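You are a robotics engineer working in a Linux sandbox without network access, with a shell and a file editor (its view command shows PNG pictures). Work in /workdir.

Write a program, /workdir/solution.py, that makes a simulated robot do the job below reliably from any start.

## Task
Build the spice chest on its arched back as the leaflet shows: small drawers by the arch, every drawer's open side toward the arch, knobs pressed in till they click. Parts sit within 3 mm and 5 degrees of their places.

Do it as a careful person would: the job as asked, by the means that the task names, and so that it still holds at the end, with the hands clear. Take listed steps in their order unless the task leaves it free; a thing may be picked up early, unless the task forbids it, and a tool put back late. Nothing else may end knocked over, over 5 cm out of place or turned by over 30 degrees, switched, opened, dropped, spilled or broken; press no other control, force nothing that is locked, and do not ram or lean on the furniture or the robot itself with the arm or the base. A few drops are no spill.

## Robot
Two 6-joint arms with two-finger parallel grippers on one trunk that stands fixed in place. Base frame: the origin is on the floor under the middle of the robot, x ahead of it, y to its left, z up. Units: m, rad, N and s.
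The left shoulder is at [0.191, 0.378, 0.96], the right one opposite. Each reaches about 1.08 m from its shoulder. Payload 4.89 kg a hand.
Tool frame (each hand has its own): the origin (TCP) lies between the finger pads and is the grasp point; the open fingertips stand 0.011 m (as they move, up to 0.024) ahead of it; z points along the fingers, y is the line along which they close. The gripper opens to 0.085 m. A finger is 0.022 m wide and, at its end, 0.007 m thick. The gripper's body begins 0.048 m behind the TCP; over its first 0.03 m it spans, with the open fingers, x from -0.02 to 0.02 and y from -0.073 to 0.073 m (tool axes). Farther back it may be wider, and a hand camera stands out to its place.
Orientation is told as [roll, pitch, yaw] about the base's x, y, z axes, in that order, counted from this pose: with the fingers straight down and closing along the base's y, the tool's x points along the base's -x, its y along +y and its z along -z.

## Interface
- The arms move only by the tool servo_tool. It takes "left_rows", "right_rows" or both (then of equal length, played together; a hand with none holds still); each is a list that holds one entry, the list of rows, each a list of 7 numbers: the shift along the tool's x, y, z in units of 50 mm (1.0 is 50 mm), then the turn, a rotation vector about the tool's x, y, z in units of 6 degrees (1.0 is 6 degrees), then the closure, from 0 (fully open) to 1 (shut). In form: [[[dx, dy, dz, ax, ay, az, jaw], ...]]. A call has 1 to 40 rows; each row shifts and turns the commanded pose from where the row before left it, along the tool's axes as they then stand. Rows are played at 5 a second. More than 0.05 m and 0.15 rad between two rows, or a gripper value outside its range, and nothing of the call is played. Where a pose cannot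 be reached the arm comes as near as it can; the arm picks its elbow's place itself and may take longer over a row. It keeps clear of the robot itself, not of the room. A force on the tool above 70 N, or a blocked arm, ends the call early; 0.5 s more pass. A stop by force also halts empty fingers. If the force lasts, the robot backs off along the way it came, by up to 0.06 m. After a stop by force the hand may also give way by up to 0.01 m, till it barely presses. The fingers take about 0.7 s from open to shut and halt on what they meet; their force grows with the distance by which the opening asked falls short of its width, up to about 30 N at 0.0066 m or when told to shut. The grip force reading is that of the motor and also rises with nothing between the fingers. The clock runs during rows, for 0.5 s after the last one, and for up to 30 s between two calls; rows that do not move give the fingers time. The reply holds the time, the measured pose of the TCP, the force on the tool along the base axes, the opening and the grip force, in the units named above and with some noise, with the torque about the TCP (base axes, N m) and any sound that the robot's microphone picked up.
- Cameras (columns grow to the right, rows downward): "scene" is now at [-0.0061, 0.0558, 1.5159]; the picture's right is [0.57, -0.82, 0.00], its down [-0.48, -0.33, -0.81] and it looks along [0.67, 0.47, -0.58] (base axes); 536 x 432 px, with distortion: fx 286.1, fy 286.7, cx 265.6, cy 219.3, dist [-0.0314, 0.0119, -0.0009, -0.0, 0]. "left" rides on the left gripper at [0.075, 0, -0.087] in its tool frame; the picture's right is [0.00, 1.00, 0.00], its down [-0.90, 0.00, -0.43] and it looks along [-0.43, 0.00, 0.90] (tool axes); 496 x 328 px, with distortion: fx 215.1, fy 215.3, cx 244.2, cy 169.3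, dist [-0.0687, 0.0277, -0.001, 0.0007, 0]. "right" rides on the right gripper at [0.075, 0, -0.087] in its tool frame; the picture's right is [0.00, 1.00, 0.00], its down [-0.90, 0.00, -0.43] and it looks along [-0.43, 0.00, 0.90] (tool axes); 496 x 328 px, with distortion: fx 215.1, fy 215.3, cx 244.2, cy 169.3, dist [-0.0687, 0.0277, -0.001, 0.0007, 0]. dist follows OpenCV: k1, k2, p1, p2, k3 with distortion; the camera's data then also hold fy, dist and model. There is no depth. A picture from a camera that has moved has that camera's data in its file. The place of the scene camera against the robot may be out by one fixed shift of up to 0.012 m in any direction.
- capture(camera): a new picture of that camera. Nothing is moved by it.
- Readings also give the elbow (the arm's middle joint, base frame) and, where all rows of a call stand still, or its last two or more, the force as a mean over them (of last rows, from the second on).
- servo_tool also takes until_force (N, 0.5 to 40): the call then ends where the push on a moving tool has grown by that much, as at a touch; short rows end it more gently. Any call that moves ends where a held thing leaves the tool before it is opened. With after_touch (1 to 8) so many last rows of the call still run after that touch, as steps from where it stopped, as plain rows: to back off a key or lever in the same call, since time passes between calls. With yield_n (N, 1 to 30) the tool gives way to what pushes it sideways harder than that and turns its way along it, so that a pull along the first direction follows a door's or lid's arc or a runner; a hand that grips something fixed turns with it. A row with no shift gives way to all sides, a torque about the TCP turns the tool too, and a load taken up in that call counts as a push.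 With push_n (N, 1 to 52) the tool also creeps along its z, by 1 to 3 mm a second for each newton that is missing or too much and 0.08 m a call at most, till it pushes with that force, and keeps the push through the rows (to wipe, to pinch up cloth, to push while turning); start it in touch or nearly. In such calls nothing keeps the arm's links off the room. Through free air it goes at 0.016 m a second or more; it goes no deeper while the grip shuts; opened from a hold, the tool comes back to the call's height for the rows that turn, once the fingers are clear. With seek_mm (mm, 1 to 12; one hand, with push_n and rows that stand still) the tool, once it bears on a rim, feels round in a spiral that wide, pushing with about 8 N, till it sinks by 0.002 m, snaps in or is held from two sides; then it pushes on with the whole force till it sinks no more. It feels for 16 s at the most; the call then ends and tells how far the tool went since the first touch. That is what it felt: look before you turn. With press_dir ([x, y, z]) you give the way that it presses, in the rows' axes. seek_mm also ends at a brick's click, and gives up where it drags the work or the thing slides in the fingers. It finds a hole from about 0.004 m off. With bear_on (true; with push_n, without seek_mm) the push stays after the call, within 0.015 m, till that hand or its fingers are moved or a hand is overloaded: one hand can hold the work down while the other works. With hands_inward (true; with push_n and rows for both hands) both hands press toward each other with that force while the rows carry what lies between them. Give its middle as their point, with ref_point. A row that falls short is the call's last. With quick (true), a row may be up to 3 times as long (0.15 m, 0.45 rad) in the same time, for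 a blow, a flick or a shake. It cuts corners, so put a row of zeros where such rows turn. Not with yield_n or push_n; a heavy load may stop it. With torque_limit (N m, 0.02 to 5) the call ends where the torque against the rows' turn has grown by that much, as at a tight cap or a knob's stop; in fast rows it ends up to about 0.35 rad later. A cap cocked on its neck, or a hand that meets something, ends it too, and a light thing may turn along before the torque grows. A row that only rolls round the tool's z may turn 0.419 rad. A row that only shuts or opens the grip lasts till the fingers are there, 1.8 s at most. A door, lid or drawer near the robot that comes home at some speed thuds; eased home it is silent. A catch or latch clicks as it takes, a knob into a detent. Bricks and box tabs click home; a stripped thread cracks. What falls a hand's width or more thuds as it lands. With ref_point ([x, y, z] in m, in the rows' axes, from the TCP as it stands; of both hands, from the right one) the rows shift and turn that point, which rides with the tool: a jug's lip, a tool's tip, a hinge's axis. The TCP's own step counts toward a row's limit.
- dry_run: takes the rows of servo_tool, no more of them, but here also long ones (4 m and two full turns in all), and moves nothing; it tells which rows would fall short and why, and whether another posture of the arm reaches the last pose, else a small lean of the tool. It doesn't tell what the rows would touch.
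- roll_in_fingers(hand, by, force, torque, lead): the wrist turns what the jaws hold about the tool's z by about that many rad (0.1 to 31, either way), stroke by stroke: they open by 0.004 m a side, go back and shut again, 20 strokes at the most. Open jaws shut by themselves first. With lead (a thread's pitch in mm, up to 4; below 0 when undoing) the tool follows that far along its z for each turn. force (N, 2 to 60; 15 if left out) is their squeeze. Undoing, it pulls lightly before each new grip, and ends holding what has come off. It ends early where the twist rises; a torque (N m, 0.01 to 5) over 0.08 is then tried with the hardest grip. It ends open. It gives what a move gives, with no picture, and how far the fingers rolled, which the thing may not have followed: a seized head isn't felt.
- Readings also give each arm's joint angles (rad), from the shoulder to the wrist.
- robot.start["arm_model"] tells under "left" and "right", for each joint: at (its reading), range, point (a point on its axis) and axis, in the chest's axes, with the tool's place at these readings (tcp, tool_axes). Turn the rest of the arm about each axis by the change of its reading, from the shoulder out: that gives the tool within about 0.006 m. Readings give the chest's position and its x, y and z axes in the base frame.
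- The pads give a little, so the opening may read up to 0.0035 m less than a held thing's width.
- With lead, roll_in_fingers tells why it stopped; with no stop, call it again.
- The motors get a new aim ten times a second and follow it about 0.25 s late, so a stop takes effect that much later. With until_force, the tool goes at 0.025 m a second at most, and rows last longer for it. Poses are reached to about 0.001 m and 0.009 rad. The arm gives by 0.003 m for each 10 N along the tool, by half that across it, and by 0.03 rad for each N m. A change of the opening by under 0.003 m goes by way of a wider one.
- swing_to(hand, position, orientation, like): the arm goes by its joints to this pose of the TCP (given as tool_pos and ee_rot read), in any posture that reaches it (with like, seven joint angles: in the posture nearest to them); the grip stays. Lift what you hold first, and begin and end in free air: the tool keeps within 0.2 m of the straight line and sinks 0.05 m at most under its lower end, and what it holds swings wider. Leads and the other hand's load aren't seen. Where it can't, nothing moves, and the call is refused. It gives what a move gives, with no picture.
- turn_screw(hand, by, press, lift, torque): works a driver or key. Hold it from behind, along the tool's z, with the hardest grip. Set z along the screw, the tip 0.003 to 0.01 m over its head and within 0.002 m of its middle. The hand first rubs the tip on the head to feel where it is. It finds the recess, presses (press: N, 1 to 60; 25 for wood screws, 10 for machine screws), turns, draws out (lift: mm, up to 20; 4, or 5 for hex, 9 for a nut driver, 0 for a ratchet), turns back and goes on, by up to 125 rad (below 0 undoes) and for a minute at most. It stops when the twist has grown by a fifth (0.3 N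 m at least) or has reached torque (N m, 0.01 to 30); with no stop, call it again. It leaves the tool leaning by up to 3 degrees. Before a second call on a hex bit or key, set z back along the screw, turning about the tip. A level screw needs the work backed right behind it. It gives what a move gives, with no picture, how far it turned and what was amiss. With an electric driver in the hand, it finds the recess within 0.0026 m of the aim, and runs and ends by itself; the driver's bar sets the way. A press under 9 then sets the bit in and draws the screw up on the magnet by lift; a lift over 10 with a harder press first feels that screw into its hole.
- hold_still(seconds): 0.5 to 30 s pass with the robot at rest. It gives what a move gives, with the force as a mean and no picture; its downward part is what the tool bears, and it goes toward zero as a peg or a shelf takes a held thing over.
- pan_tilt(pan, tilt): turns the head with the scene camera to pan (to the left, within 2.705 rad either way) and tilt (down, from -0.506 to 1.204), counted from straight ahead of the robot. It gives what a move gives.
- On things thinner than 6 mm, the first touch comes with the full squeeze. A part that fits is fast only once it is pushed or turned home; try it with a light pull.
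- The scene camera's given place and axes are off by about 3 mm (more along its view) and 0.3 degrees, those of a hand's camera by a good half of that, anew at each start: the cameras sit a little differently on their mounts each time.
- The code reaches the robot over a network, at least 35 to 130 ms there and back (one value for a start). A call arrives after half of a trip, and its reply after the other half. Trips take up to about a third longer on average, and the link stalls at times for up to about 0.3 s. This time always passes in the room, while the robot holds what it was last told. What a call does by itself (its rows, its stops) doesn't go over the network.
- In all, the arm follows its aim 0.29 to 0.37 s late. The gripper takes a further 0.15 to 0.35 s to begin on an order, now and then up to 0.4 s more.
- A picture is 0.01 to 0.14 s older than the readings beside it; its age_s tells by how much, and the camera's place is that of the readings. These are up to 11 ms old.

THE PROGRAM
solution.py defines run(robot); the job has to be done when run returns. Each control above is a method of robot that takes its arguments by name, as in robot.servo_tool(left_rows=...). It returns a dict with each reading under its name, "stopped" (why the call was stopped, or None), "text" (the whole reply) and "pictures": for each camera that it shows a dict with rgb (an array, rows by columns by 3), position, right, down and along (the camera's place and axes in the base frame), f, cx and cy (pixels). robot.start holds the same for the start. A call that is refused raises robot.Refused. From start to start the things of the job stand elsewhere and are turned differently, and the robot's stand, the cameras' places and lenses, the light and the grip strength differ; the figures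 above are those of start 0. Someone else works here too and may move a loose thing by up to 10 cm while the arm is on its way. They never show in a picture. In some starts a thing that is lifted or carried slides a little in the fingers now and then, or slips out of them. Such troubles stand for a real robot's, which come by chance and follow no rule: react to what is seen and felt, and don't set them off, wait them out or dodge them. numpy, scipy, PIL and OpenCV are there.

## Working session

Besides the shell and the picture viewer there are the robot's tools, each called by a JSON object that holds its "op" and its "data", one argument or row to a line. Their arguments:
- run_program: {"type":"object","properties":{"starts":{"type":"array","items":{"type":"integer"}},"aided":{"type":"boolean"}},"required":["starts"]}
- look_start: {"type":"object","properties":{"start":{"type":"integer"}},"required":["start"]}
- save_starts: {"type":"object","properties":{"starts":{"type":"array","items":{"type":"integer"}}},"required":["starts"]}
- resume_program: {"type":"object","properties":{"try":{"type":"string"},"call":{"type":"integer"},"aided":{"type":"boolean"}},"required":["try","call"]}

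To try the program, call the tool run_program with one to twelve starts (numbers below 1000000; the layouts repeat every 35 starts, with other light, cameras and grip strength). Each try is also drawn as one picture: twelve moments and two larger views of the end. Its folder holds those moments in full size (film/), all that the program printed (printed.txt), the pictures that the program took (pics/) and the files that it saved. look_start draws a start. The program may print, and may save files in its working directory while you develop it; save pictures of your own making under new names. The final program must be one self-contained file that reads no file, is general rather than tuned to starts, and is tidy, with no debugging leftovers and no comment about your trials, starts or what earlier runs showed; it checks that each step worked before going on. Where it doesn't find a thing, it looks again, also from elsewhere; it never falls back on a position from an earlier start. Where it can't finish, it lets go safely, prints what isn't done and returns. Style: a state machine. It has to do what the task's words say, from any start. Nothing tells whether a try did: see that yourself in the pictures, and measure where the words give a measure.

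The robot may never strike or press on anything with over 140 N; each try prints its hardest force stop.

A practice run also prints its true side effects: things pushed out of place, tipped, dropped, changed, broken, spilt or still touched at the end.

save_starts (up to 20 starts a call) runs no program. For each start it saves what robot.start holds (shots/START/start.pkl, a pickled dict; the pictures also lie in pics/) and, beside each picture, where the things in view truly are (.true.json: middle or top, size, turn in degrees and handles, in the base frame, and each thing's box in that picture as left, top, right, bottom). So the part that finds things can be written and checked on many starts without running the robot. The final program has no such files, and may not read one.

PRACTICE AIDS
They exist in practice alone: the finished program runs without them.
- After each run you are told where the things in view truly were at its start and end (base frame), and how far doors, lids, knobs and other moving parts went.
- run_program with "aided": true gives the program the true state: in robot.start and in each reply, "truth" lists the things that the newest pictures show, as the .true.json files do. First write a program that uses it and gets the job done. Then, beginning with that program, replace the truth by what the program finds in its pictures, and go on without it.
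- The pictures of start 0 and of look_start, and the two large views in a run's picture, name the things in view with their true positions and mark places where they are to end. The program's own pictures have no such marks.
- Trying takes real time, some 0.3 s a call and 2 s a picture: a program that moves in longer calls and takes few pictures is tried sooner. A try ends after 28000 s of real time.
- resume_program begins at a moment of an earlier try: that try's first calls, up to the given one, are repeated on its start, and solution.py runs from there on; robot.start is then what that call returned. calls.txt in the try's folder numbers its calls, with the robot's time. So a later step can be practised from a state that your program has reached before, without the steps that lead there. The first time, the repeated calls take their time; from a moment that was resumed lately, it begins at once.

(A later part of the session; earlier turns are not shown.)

{"op": "run_program", "data": {
  "starts": [1,2,4,5,11,13,15,16,17,19],
  "aided": true
}}

```text
start 1: the program ran to its end; ended at 743 s after 454 calls; force stops 0; side effects: none; picture: runs/018_start1/film.png
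truly, at the start (base frame, m): arched chest back middle [0.89, -0.028, 0.75], turned -93.0 degrees; chest side middle [0.705, 0.212, 0.781], turned -180.0 degrees; chest side middle [0.75, 0.212, 0.781], turned -180.0 degrees; plain dovetailed board middle [0.795, 0.212, 0.781], turned -90.0 degrees; grooved dovetailed board middle [0.84, 0.212, 0.781], turned -90.0 degrees; chest shelf board middle [0.885, 0.212, 0.781], turned -90.0 degrees; chest divider middle [0.93, 0.257, 0.781], turned 0.0 degrees; chest divider middle [0.93, 0.167, 0.781], turned 0.0 degrees; wide spice drawer middle [0.697, -0.328, 0.775], turned -98.0 degrees; small spice drawer middle [0.694, -0.13, 0.775], turned -69.0 degrees; small spice drawer middle [0.863, -0.188, 0.775], turned -81.0 degrees; small spice drawer middle [0.698, -0.508, 0.775], turned -95.0 degrees; walnut drawer knob middle [0.991, -0.241, 0.755], turned -110.0 degrees; walnut drawer knob middle [0.953, -0.273, 0.755], turned -77.0 degrees; walnut drawer knob middle [0.859, -0.381, 0.755], turned -34.0 degrees; walnut drawer knob middle [0.936, -0.426, 0.755], turned -75.0 degrees
truly, at the end (base frame, m): arched chest back middle [0.756, -0.029, 0.75], turned -93.0 degrees; chest side middle [0.733, -0.128, 0.784], turned 86.0 degrees; chest side middle [0.745, 0.071, 0.784], turned -94.0 degrees; plain dovetailed board middle [0.677, -0.024, 0.784], turned -93.0 degrees; grooved dovetailed board middle [0.802, -0.033, 0.784], turned -93.0 degrees; chest shelf board middle [0.739, -0.029, 0.784], turned -93.0 degrees; chest divider middle [0.772, 0.002, 0.784], turned -93.0 degrees; chest divider middle [0.768, -0.063, 0.784], turned 87.0 degrees; wide spice drawer middle [0.708, -0.026, 0.784], turned -93.0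 degrees; small spice drawer middle [0.765, -0.096, 0.784], turned -94.0 degrees; small spice drawer middle [0.769, -0.03, 0.784], turned -93.0 degrees; small spice drawer middle [0.773, 0.035, 0.784], turned -94.0 degrees; walnut drawer knob middle [0.708, -0.026, 0.824], turned -123.0 degrees; walnut drawer knob middle [0.769, -0.03, 0.824], turned -82.0 degrees; walnut drawer knob middle [0.773, 0.035, 0.824], turned -26.0 degrees; walnut drawer knob middle [0.765, -0.096, 0.824], turned -70.0 degrees
carry: the right arm was stopped on its way
carry: the left arm was stopped on its way
The spice chest is built.

start 2: the program ran to its end; ended at 641 s after 351 calls; force stops 0; side effects: none; picture: runs/018_start2/film.png
truly, at the start (base frame, m): arched chest back middle [0.892, -0.006, 0.75], turned -76.0 degrees; chest side middle [0.705, 0.262, 0.781], turned -180.0 degrees; chest side middle [0.75, 0.262, 0.781], turned -180.0 degrees; plain dovetailed board middle [0.795, 0.262, 0.781], turned -90.0 degrees; grooved dovetailed board middle [0.84, 0.262, 0.781], turned -90.0 degrees; chest shelf board middle [0.885, 0.262, 0.781], turned -90.0 degrees; chest divider middle [0.93, 0.307, 0.781], turned 0.0 degrees; chest divider middle [0.93, 0.217, 0.781], turned 0.0 degrees; wide spice drawer middle [0.707, -0.241, 0.775], turned -103.0 degrees; small spice drawer middle [0.807, -0.186, 0.775], turned -96.0 degrees; small spice drawer middle [0.823, -0.277, 0.775], turned 120.0 degrees; small spice drawer middle [0.824, -0.389, 0.775], turned -85.0 degrees; walnut drawer knob middle [0.95, -0.211, 0.755], turned -75.0 degrees; walnut drawer knob middle [0.952, -0.263, 0.755], turned -123.0 degrees; walnut drawer knob middle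 [0.907, -0.285, 0.767], turned -90.0 degrees; walnut drawer knob middle [0.888, -0.4, 0.755], turned -95.0 degrees
truly, at the end (base frame, m): arched chest back middle [0.772, 0.011, 0.75], turned -76.0 degrees; chest side middle [0.78, -0.091, 0.784], turned 104.0 degrees; chest side middle [0.731, 0.104, 0.784], turned -76.0 degrees; plain dovetailed board middle [0.695, -0.008, 0.784], turned 104.0 degrees; grooved dovetailed board middle [0.816, 0.021, 0.784], turned -76.0 degrees; chest shelf board middle [0.756, 0.006, 0.784], turned -76.0 degrees; chest divider middle [0.777, 0.045, 0.784], turned -76.0 degrees; chest divider middle [0.793, -0.018, 0.784], turned 104.0 degrees; wide spice drawer middle [0.726, 0.0, 0.784], turned -76.0 degrees; small spice drawer middle [0.77, 0.078, 0.784], turned -76.0 degrees; small spice drawer middle [0.802, -0.05, 0.784], turned -76.0 degrees; small spice drawer middle [0.785, 0.014, 0.784], turned -76.0 degrees; walnut drawer knob middle [0.785, 0.014, 0.824], turned -90.0 degrees; walnut drawer knob middle [0.726, 0.0, 0.824], turned -141.0 degrees; walnut drawer knob middle [0.802, -0.05, 0.824], turned -101.0 degrees; walnut drawer knob middle [0.77, 0.078, 0.824], turned -97.0 degrees
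The spice chest is built.

start 4: the program ran to its end; ended at 684 s after 375 calls; force stops 0; side effects: sc knob2 on the floor; picture: runs/018_start4/film.png
truly, at the start (base frame, m): arched chest back middle [0.891, -0.047, 0.75], turned -90.0 degrees; chest side middle [0.705, 0.212, 0.781], turned -180.0 degrees; chest side middle [0.75, 0.212, 0.781], turned -180.0 degrees; plain dovetailed board middle [0.795, 0.212, 0.781], turned -90.0 degrees; grooved dovetailed board middle [0.84, 0.212, 0.781], turned -90.0 degrees; chest shelf board middle [0.885, 0.212, 0.781], turned -90.0 degrees; chest divider middle [0.93, 0.257, 0.781], turned 0.0 degrees; chest divider middle [0.93, 0.167, 0.781], turned 0.0 degrees; wide spice drawer middle [0.711, -0.362, 0.775], turned -69.0 degrees; small spice drawer middle [0.732, -0.154, 0.775], turned -66.0 degrees; small spice drawer middle [0.839, -0.262, 0.775], turned 80.0 degrees; small spice drawer middle [0.822, -0.435, 0.775], turned 107.0 degrees; walnut drawer knob middle [0.973, -0.192, 0.755], turned -170.0 degrees; walnut drawer knob middle [0.926, -0.31, 0.767], turned -97.0 degrees; walnut drawer knob middle [0.96, -0.337, 0.755], turned -121.0 degrees; walnut drawer knob middle [0.988, -0.416, 0.755], turned 93.0 degrees
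truly, at the end (base frame, m): arched chest back middle [0.756, -0.048, 0.75], turned -90.0 degrees; chest side middle [0.739, -0.148, 0.784], turned 90.0 degrees; chest side middle [0.74, 0.052, 0.784], turned -90.0 degrees; plain dovetailed board middle [0.677, -0.048, 0.784], turned -90.0 degrees; grooved dovetailed board middle [0.802, -0.048, 0.784], turned -90.0 degrees; chest shelf board middle [0.739, -0.048, 0.784], turned -90.0 degrees; chest divider middle [0.77, -0.016, 0.784], turned -90.0 degrees; chest divider middle [0.769, -0.08, 0.784], turned 90.0 degrees; wide spice drawer middle [0.709, -0.047, 0.784], turned -90.0 degrees; small spice drawer middle [0.771, 0.018, 0.784], turned -90.0 degrees; small spice drawer middle [0.77, -0.048, 0.784], turned -90.0 degrees; small spice drawer middle [0.769, -0.113, 0.784], turned -90.0 degrees; walnut drawer knob middle [0.973, -0.192, 0.755], turned -170.0 degrees; walnut drawer knob middle [0.668, -0.541, 0.009], turned -103.0 degrees; walnut drawer knob middle [0.96, -0.337, 0.755], turned -121.0 degrees; walnut drawer knob middle [0.988, -0.416, 0.755], turned 93.0 degrees
pick: the knob is no longer where it was
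enter: the knob does not find its way in
replan: there is no room to put the knob down
Not done: 4 x knob

start 5: the program ran to its end; ended at 639 s after 374 calls; force stops 0; side effects: none; picture: runs/018_start5/film.png
truly, at the start (base frame, m): arched chest back middle [0.847, -0.048, 0.75], turned -107.0 degrees; chest side middle [0.655, 0.212, 0.781], turned -180.0 degrees; chest side middle [0.7, 0.212, 0.781], turned -180.0 degrees; plain dovetailed board middle [0.745, 0.212, 0.781], turned -90.0 degrees; grooved dovetailed board middle [0.79, 0.212, 0.781], turned -90.0 degrees; chest shelf board middle [0.835, 0.212, 0.781], turned -90.0 degrees; chest divider middle [0.88, 0.257, 0.781], turned 0.0 degrees; chest divider middle [0.88, 0.167, 0.781], turned 0.0 degrees; wide spice drawer middle [0.652, -0.294, 0.775], turned 85.0 degrees; small spice drawer middle [0.738, -0.224, 0.775], turned -101.0 degrees; small spice drawer middle [0.759, -0.328, 0.775], turned 37.0 degrees; small spice drawer middle [0.792, -0.502, 0.775], turned -67.0 degrees; walnut drawer knob middle [0.839, -0.243, 0.767], turned -89.0 degrees; walnut drawer knob middle [0.923, -0.278, 0.755], turned -89.0 degrees; walnut drawer knob middle [0.901, -0.335, 0.755], turned 170.0 degrees; walnut drawer knob middle [0.894, -0.462, 0.755], turned 43.0 degrees
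truly, at the end (base frame, m): arched chest back middle [0.742, -0.048, 0.75], turned -107.0 degrees; chest side middle [0.697, -0.139, 0.784], turned 73.0 degrees; chest side middle [0.755, 0.053, 0.784], turned -107.0 degrees; plain dovetailed board middle [0.667, -0.025, 0.784], turned -107.0 degrees; grooved dovetailed board middle [0.786, -0.061, 0.784], turned -107.0 degrees; chest shelf board middle [0.726, -0.042, 0.784], turned -107.0 degrees; chest divider middle [0.746, -0.083, 0.784], turned -107.0 degrees; chest divider middle [0.765, -0.02, 0.784], turned -107.0 degrees; wide spice drawer middle [0.697, -0.034, 0.784], turned -107.0 degrees; small spice drawer middle [0.774, 0.012, 0.784], turned -107.0 degrees; small spice drawer middle [0.737, -0.115, 0.784], turned -107.0 degrees; small spice drawer middle [0.755, -0.051, 0.784], turned -107.0 degrees; walnut drawer knob middle [0.774, 0.012, 0.824], turned -73.0 degrees; walnut drawer knob middle [0.697, -0.034, 0.824], turned -83.0 degrees; walnut drawer knob middle [0.755, -0.051, 0.824], turned 165.0 degrees; walnut drawer knob middle [0.737, -0.115, 0.824], turned 43.0 degrees
The spice chest is built.

start 11: the program ran to its end; ended at 266 s after 157 calls; force stops 0; side effects: sc shelf is still touched; picture: runs/018_start11/film.png
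truly, at the start (base frame, m): arched chest back middle [0.83, 0.011, 0.75], turned -72.0 degrees; chest side middle [0.655, 0.262, 0.781], turned -180.0 degrees; chest side middle [0.7, 0.262, 0.781], turned -180.0 degrees; plain dovetailed board middle [0.745, 0.262, 0.781], turned -90.0 degrees; grooved dovetailed board middle [0.79, 0.262, 0.781], turned -90.0 degrees; chest shelf board middle [0.835, 0.262, 0.781], turned -90.0 degrees; chest divider middle [0.88, 0.307, 0.781], turned 0.0 degrees; chest divider middle [0.88, 0.217, 0.781], turned 0.0 degrees; wide spice drawer middle [0.646, -0.266, 0.775], turned -95.0 degrees; small spice drawer middle [0.632, -0.119, 0.775], turned -87.0 degrees; small spice drawer middle [0.739, -0.231, 0.775], turned 106.0 degrees; small spice drawer middle [0.744, -0.347, 0.775], turned 174.0 degrees; walnut drawer knob middle [0.932, -0.18, 0.755], turned -148.0 degrees; walnut drawer knob middle [0.838, -0.195, 0.755], turned -96.0 degrees; walnut drawer knob middle [0.818, -0.271, 0.755], turned -87.0 degrees; walnut drawer knob middle [0.912, -0.391, 0.755], turned 52.0 degrees
truly, at the end (base frame, m): arched chest back middle [0.724, -0.043, 0.75], turned -85.0 degrees; chest side middle [0.717, -0.146, 0.784], turned 95.0 degrees; chest side middle [0.698, 0.057, 0.784], turned -85.0 degrees; plain dovetailed board middle [0.645, -0.057, 0.819], turned -84.0 degrees; grooved dovetailed board middle [0.743, -0.043, 0.824], turned -81.0 degrees; chest shelf board middle [0.553, 0.34, 1.006], turned 171.0 degrees; chest divider middle [0.88, 0.307, 0.781], turned 0.0 degrees; chest divider middle [0.88, 0.217, 0.781], turned 0.0 degrees; wide spice drawer middle [0.646, -0.266, 0.775], turned -95.0 degrees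; small spice drawer middle [0.614, -0.125, 0.775], turned -85.0 degrees; small spice drawer middle [0.739, -0.231, 0.775], turned 106.0 degrees; small spice drawer middle [0.744, -0.347, 0.775], turned 174.0 degrees; walnut drawer knob middle [0.932, -0.18, 0.755], turned -148.0 degrees; walnut drawer knob middle [0.838, -0.195, 0.755], turned -96.0 degrees; walnut drawer knob middle [0.818, -0.271, 0.755], turned -87.0 degrees; walnut drawer knob middle [0.912, -0.391, 0.755], turned 52.0 degrees
align: it is not clear which way round the grooved dovetailed board is
align: the chest is not where it was
align: the chest is not where it was
replan: there is no room to put the shelf down
Not done: 1 x shelf, 2 x divider, 3 x small drawer, 1 x wide drawer, 4 x knob

start 13: the program ran to its end; ended at 646 s after 371 calls; force stops 0; side effects: none; picture: runs/018_start13/film.png
truly, at the start (base frame, m): arched chest back middle [0.827, 0.027, 0.75], turned -84.0 degrees; chest side middle [0.655, 0.262, 0.781], turned -180.0 degrees; chest side middle [0.7, 0.262, 0.781], turned -180.0 degrees; plain dovetailed board middle [0.745, 0.262, 0.781], turned -90.0 degrees; grooved dovetailed board middle [0.79, 0.262, 0.781], turned -90.0 degrees; chest shelf board middle [0.835, 0.262, 0.781], turned -90.0 degrees; chest divider middle [0.88, 0.307, 0.781], turned 0.0 degrees; chest divider middle [0.88, 0.217, 0.781], turned 0.0 degrees; wide spice drawer middle [0.66, -0.3, 0.775], turned -96.0 degrees; small spice drawer middle [0.73, -0.142, 0.775], turned 158.0 degrees; small spice drawer middle [0.767, -0.227, 0.775], turned -159.0 degrees; small spice drawer middle [0.789, -0.436, 0.775], turned 155.0 degrees; walnut drawer knob middle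 [0.851, -0.135, 0.755], turned 24.0 degrees; walnut drawer knob middle [0.924, -0.232, 0.755], turned -173.0 degrees; walnut drawer knob middle [0.938, -0.291, 0.755], turned -83.0 degrees; walnut drawer knob middle [0.906, -0.33, 0.755], turned 109.0 degrees
truly, at the end (base frame, m): arched chest back middle [0.782, 0.026, 0.75], turned -84.0 degrees; chest side middle [0.775, -0.076, 0.784], turned 96.0 degrees; chest side middle [0.754, 0.123, 0.784], turned -84.0 degrees; plain dovetailed board middle [0.703, 0.017, 0.784], turned 96.0 degrees; grooved dovetailed board middle [0.827, 0.03, 0.784], turned -84.0 degrees; chest shelf board middle [0.765, 0.024, 0.784], turned -84.0 degrees; chest divider middle [0.798, -0.006, 0.784], turned 96.0 degrees; chest divider middle [0.792, 0.06, 0.784], turned 96.0 degrees; wide spice drawer middle [0.734, 0.02, 0.784], turned -84.0 degrees; small spice drawer middle [0.789, 0.092, 0.784], turned -84.0 degrees; small spice drawer middle [0.802, -0.039, 0.784], turned -84.0 degrees; small spice drawer middle [0.796, 0.027, 0.784], turned -84.0 degrees; walnut drawer knob middle [0.789, 0.092, 0.824], turned 62.0 degrees; walnut drawer knob middle [0.964, -0.224, 0.749], turned -153.0 degrees; walnut drawer knob middle [0.796, 0.027, 0.824], turned -75.0 degrees; walnut drawer knob middle [0.802, -0.039, 0.824], turned 109.0 degrees
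carry: the right arm was stopped on its way
choose: there is no way to grip the knob
choose: there is no way to grip the knob
choose: there is no way to grip the knob
Not done: 1 x knob

start 15: the program ran to its end; ended at 653 s after 387 calls; force stops 0; side effects: none; picture: runs/018_start15/film.png
truly, at the start (base frame, m): arched chest back middle [0.802, 0.062, 0.75], turned -78.0 degrees; chest side middle [0.655, 0.312, 0.781], turned -180.0 degrees; chest side middle [0.7, 0.312, 0.781], turned -180.0 degrees; plain dovetailed board middle [0.745, 0.312, 0.781], turned -90.0 degrees; grooved dovetailed board middle [0.79, 0.312, 0.781], turned -90.0 degrees; chest shelf board middle [0.835, 0.312, 0.781], turned -90.0 degrees; chest divider middle [0.88, 0.357, 0.781], turned 0.0 degrees; chest divider middle [0.88, 0.267, 0.781], turned 0.0 degrees; wide spice drawer middle [0.685, -0.239, 0.775], turned -93.0 degrees; small spice drawer middle [0.786, -0.134, 0.775], turned -83.0 degrees; small spice drawer middle [0.776, -0.218, 0.775], turned 92.0 degrees; small spice drawer middle [0.773, -0.323, 0.775], turned -78.0 degrees; walnut drawer knob middle [0.941, -0.1, 0.755], turned 50.0 degrees; walnut drawer knob middle [0.945, -0.191, 0.755], turned 7.0 degrees; walnut drawer knob middle [0.958, -0.237, 0.755], turned -112.0 degrees; walnut drawer knob middle [0.93, -0.33, 0.755], turned 44.0 degrees
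truly, at the end (base frame, m): arched chest back middle [0.801, 0.061, 0.75], turned -78.0 degrees; chest side middle [0.805, -0.04, 0.784], turned 102.0 degrees; chest side middle [0.764, 0.156, 0.784], turned -78.0 degrees; plain dovetailed board middle [0.724, 0.045, 0.784], turned -78.0 degrees; grooved dovetailed board middle [0.845, 0.071, 0.784], turned -78.0 degrees; chest shelf board middle [0.784, 0.058, 0.784], turned -78.0 degrees; chest divider middle [0.821, 0.033, 0.784], turned -78.0 degrees; chest divider middle [0.807, 0.097, 0.784], turned 102.0 degrees; wide spice drawer middle [0.755, 0.052, 0.784], turned -78.0 degrees; small spice drawer middle [0.815, 0.065, 0.784], turned -78.0 degrees; small spice drawer middle [0.829, 0.0, 0.784], turned -78.0 degrees; small spice drawer middle [0.8, 0.129, 0.784], turned -78.0 degrees; walnut drawer knob middle [0.829, 0.0, 0.824], turned 31.0 degrees; walnut drawer knob middle [0.815, 0.065, 0.824], turned 5.0 degrees; walnut drawer knob middle [0.755, 0.052, 0.824], turned -114.0 degrees; walnut drawer knob middle [0.8, 0.129, 0.824], turned 51.0 degrees
The spice chest is built.

start 16: the program ran to its end; ended at 324 s after 220 calls; force stops 0; side effects: none; picture: runs/018_start16/film.png
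truly, at the start (base frame, m): arched chest back middle [0.799, 0.009, 0.75], turned -78.0 degrees; chest side middle [0.655, 0.262, 0.781], turned -180.0 degrees; chest side middle [0.7, 0.262, 0.781], turned -180.0 degrees; plain dovetailed board middle [0.745, 0.262, 0.781], turned -90.0 degrees; grooved dovetailed board middle [0.79, 0.262, 0.781], turned -90.0 degrees; chest shelf board middle [0.835, 0.262, 0.781], turned -90.0 degrees; chest divider middle [0.88, 0.307, 0.781], turned 0.0 degrees; chest divider middle [0.88, 0.217, 0.781], turned 0.0 degrees; wide spice drawer middle [0.656, -0.288, 0.775], turned -103.0 degrees; small spice drawer middle [0.758, -0.161, 0.775], turned -92.0 degrees; small spice drawer middle [0.76, -0.267, 0.775], turned -22.0 degrees; small spice drawer middle [0.816, -0.389, 0.775], turned -100.0 degrees; walnut drawer knob middle [0.943, -0.124, 0.755], turned 97.0 degrees; walnut drawer knob middle [0.895, -0.205, 0.755], turned 26.0 degrees; walnut drawer knob middle [0.915, -0.277, 0.755], turned 82.0 degrees; walnut drawer knob middle [0.958, -0.331, 0.755], turned -90.0 degrees
truly, at the end (base frame, m): arched chest back middle [0.768, 0.008, 0.75], turned -77.0 degrees; chest side middle [0.774, -0.094, 0.784], turned 103.0 degrees; chest side middle [0.729, 0.102, 0.784], turned -78.0 degrees; plain dovetailed board middle [0.691, -0.01, 0.784], turned 103.0 degrees; grooved dovetailed board middle [0.812, 0.018, 0.784], turned -77.0 degrees; chest shelf board middle [0.751, -0.002, 0.817], turned -85.0 degrees; chest divider middle [0.776, 0.043, 0.845], turned -77.0 degrees; chest divider middle [0.88, 0.217, 0.781], turned 0.0 degrees; wide spice drawer middle [0.656, -0.288, 0.775], turned -103.0 degrees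; small spice drawer middle [0.758, -0.161, 0.775], turned -92.0 degrees; small spice drawer middle [0.76, -0.267, 0.775], turned -22.0 degrees; small spice drawer middle [0.816, -0.389, 0.775], turned -100.0 degrees; walnut drawer knob middle [0.943, -0.124, 0.755], turned 97.0 degrees; walnut drawer knob middle [0.895, -0.205, 0.755], turned 26.0 degrees; walnut drawer knob middle [0.915, -0.277, 0.755], turned 82.0 degrees; walnut drawer knob middle [0.958, -0.331, 0.755], turned -90.0 degrees
press: the divider does not go home
Not done: 2 x divider, 3 x small drawer, 1 x wide drawer, 4 x knob

start 17: the program ran to its end; ended at 692 s after 403 calls; force stops 0; side effects: none; picture: runs/018_start17/film.png
truly, at the start (base frame, m): arched chest back middle [0.834, 0.003, 0.75], turned 13.0 degrees; chest side middle [0.705, 0.262, 0.781], turned -180.0 degrees; chest side middle [0.75, 0.262, 0.781], turned -180.0 degrees; plain dovetailed board middle [0.795, 0.262, 0.781], turned -90.0 degrees; grooved dovetailed board middle [0.84, 0.262, 0.781], turned -90.0 degrees; chest shelf board middle [0.885, 0.262, 0.781], turned -90.0 degrees; chest divider middle [0.93, 0.307, 0.781], turned 0.0 degrees; chest divider middle [0.93, 0.217, 0.781], turned 0.0 degrees; wide spice drawer middle [0.713, -0.277, 0.775], turned 75.0 degrees; small spice drawer middle [0.84, -0.185, 0.775], turned -21.0 degrees; small spice drawer middle [0.873, -0.266, 0.775], turned 96.0 degrees; small spice drawer middle [0.851, -0.403, 0.775], turned -77.0 degrees; walnut drawer knob middle [0.907, -0.147, 0.755], turned -13.0 degrees; walnut drawer knob middle [0.962, -0.201, 0.767], turned -90.0 degrees; walnut drawer knob middle [1.019, -0.257, 0.755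], turned 40.0 degrees; walnut drawer knob middle [0.944, -0.378, 0.755], turned -50.0 degrees
truly, at the end (base frame, m): arched chest back middle [0.773, 0.019, 0.75], turned 13.0 degrees; chest side middle [0.875, 0.025, 0.784], turned -167.0 degrees; chest side middle [0.68, -0.02, 0.784], turned 13.0 degrees; plain dovetailed board middle [0.792, -0.058, 0.784], turned 13.0 degrees; grooved dovetailed board middle [0.763, 0.063, 0.784], turned 13.0 degrees; chest shelf board middle [0.777, 0.002, 0.784], turned 13.0 degrees; chest divider middle [0.738, 0.025, 0.784], turned -167.0 degrees; chest divider middle [0.802, 0.04, 0.784], turned -167.0 degrees; wide spice drawer middle [0.784, -0.027, 0.784], turned 13.0 degrees; small spice drawer middle [0.707, 0.016, 0.784], turned 13.0 degrees; small spice drawer middle [0.77, 0.032, 0.784], turned 13.0 degrees; small spice drawer middle [0.835, 0.047, 0.784], turned 13.0 degrees; walnut drawer knob middle [0.707, 0.016, 0.824], turned -23.0 degrees; walnut drawer knob middle [0.77, 0.032, 0.824], turned -99.0 degrees; walnut drawer knob middle [0.784, -0.027, 0.824], turned 42.0 degrees; walnut drawer knob middle [0.835, 0.047, 0.824], turned -47.0 degrees
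pick: the small drawer is no longer where it was
The spice chest is built.

start 19: the program ran to its end; ended at 665 s after 375 calls; force stops 0; side effects: none; picture: runs/018_start19/film.png
truly, at the start (base frame, m): arched chest back middle [0.861, 0.063, 0.75], turned 4.0 degrees; chest side middle [0.705, 0.312, 0.781], turned -180.0 degrees; chest side middle [0.75, 0.312, 0.781], turned -180.0 degrees; plain dovetailed board middle [0.795, 0.312, 0.781], turned -90.0 degrees; grooved dovetailed board middle [0.84, 0.312, 0.781], turned -90.0 degrees; chest shelf board middle [0.885, 0.312, 0.781], turned -90.0 degrees; chest divider middle [0.93, 0.357, 0.781], turned 0.0 degrees; chest divider middle [0.93, 0.267, 0.781], turned 0.0 degrees; wide spice drawer middle [0.694, -0.114, 0.775], turned -84.0 degrees; small spice drawer middle [0.816, -0.135, 0.775], turned -160.0 degrees; small spice drawer middle [0.795, -0.245, 0.775], turned 61.0 degrees; small spice drawer middle [0.777, -0.355, 0.775], turned 173.0 degrees; walnut drawer knob middle [0.949, -0.101, 0.755], turned 52.0 degrees; walnut drawer knob middle [0.989, -0.234, 0.755], turned 36.0 degrees; walnut drawer knob middle [0.962, -0.283, 0.755], turned 31.0 degrees; walnut drawer knob middle [0.94, -0.326, 0.755], turned 20.0 degrees
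truly, at the end (base frame, m): arched chest back middle [0.77, 0.061, 0.75], turned 4.0 degrees; chest side middle [0.871, 0.052, 0.784], turned -176.0 degrees; chest side middle [0.671, 0.037, 0.784], turned 4.0 degrees; plain dovetailed board middle [0.775, -0.018, 0.784], turned 4.0 degrees; grooved dovetailed board middle [0.766, 0.107, 0.784], turned 4.0 degrees; chest shelf board middle [0.77, 0.045, 0.784], turned 4.0 degrees; chest divider middle [0.736, 0.073, 0.784], turned 4.0 degrees; chest divider middle [0.801, 0.077, 0.784], turned -176.0 degrees; wide spice drawer middle [0.773, 0.015, 0.784], turned 4.0 degrees; small spice drawer middle [0.769, 0.076, 0.784], turned 4.0 degrees; small spice drawer middle [0.834, 0.081, 0.784], turned 4.0 degrees; small spice drawer middle [0.703, 0.071, 0.784], turned 4.0 degrees; walnut drawer knob middle [0.834, 0.081, 0.824], turned 38.0 degrees; walnut drawer knob middle [0.773, 0.015, 0.824], turned 43.0 degrees; walnut drawer knob middle [0.769, 0.076, 0.824], turned 45.0 degrees; walnut drawer knob middle [0.703, 0.071, 0.824], turned 52.0 degrees
The spice chest is built.
```

```bash
cd /workdir && wc -l dev/src/* && ls runs | tail -30
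```

```text
  156 dev/src/10_geometry.py
  202 dev/src/20_parts.py
  205 dev/src/30_arms.py
   72 dev/src/40_views.py
  125 dev/src/50_fitting.py
  140 dev/src/60_bench.py
  232 dev/src/70_finding.py
  148 dev/src/80_grasps.py
  474 dev/src/90_job.py
 1754 total
012_start10
012_start25
013_start25
014_start0
014_start14
014_start3
015_start10
015_start14
015_start3
016_start14
017_start1
017_start11
017_start13
017_start15
017_start16
017_start17
017_start19
017_start2
017_start4
017_start5
018_start1
018_start11
018_start13
018_start15
018_start16
018_start17
018_start19
018_start2
018_start4
018_start5
```

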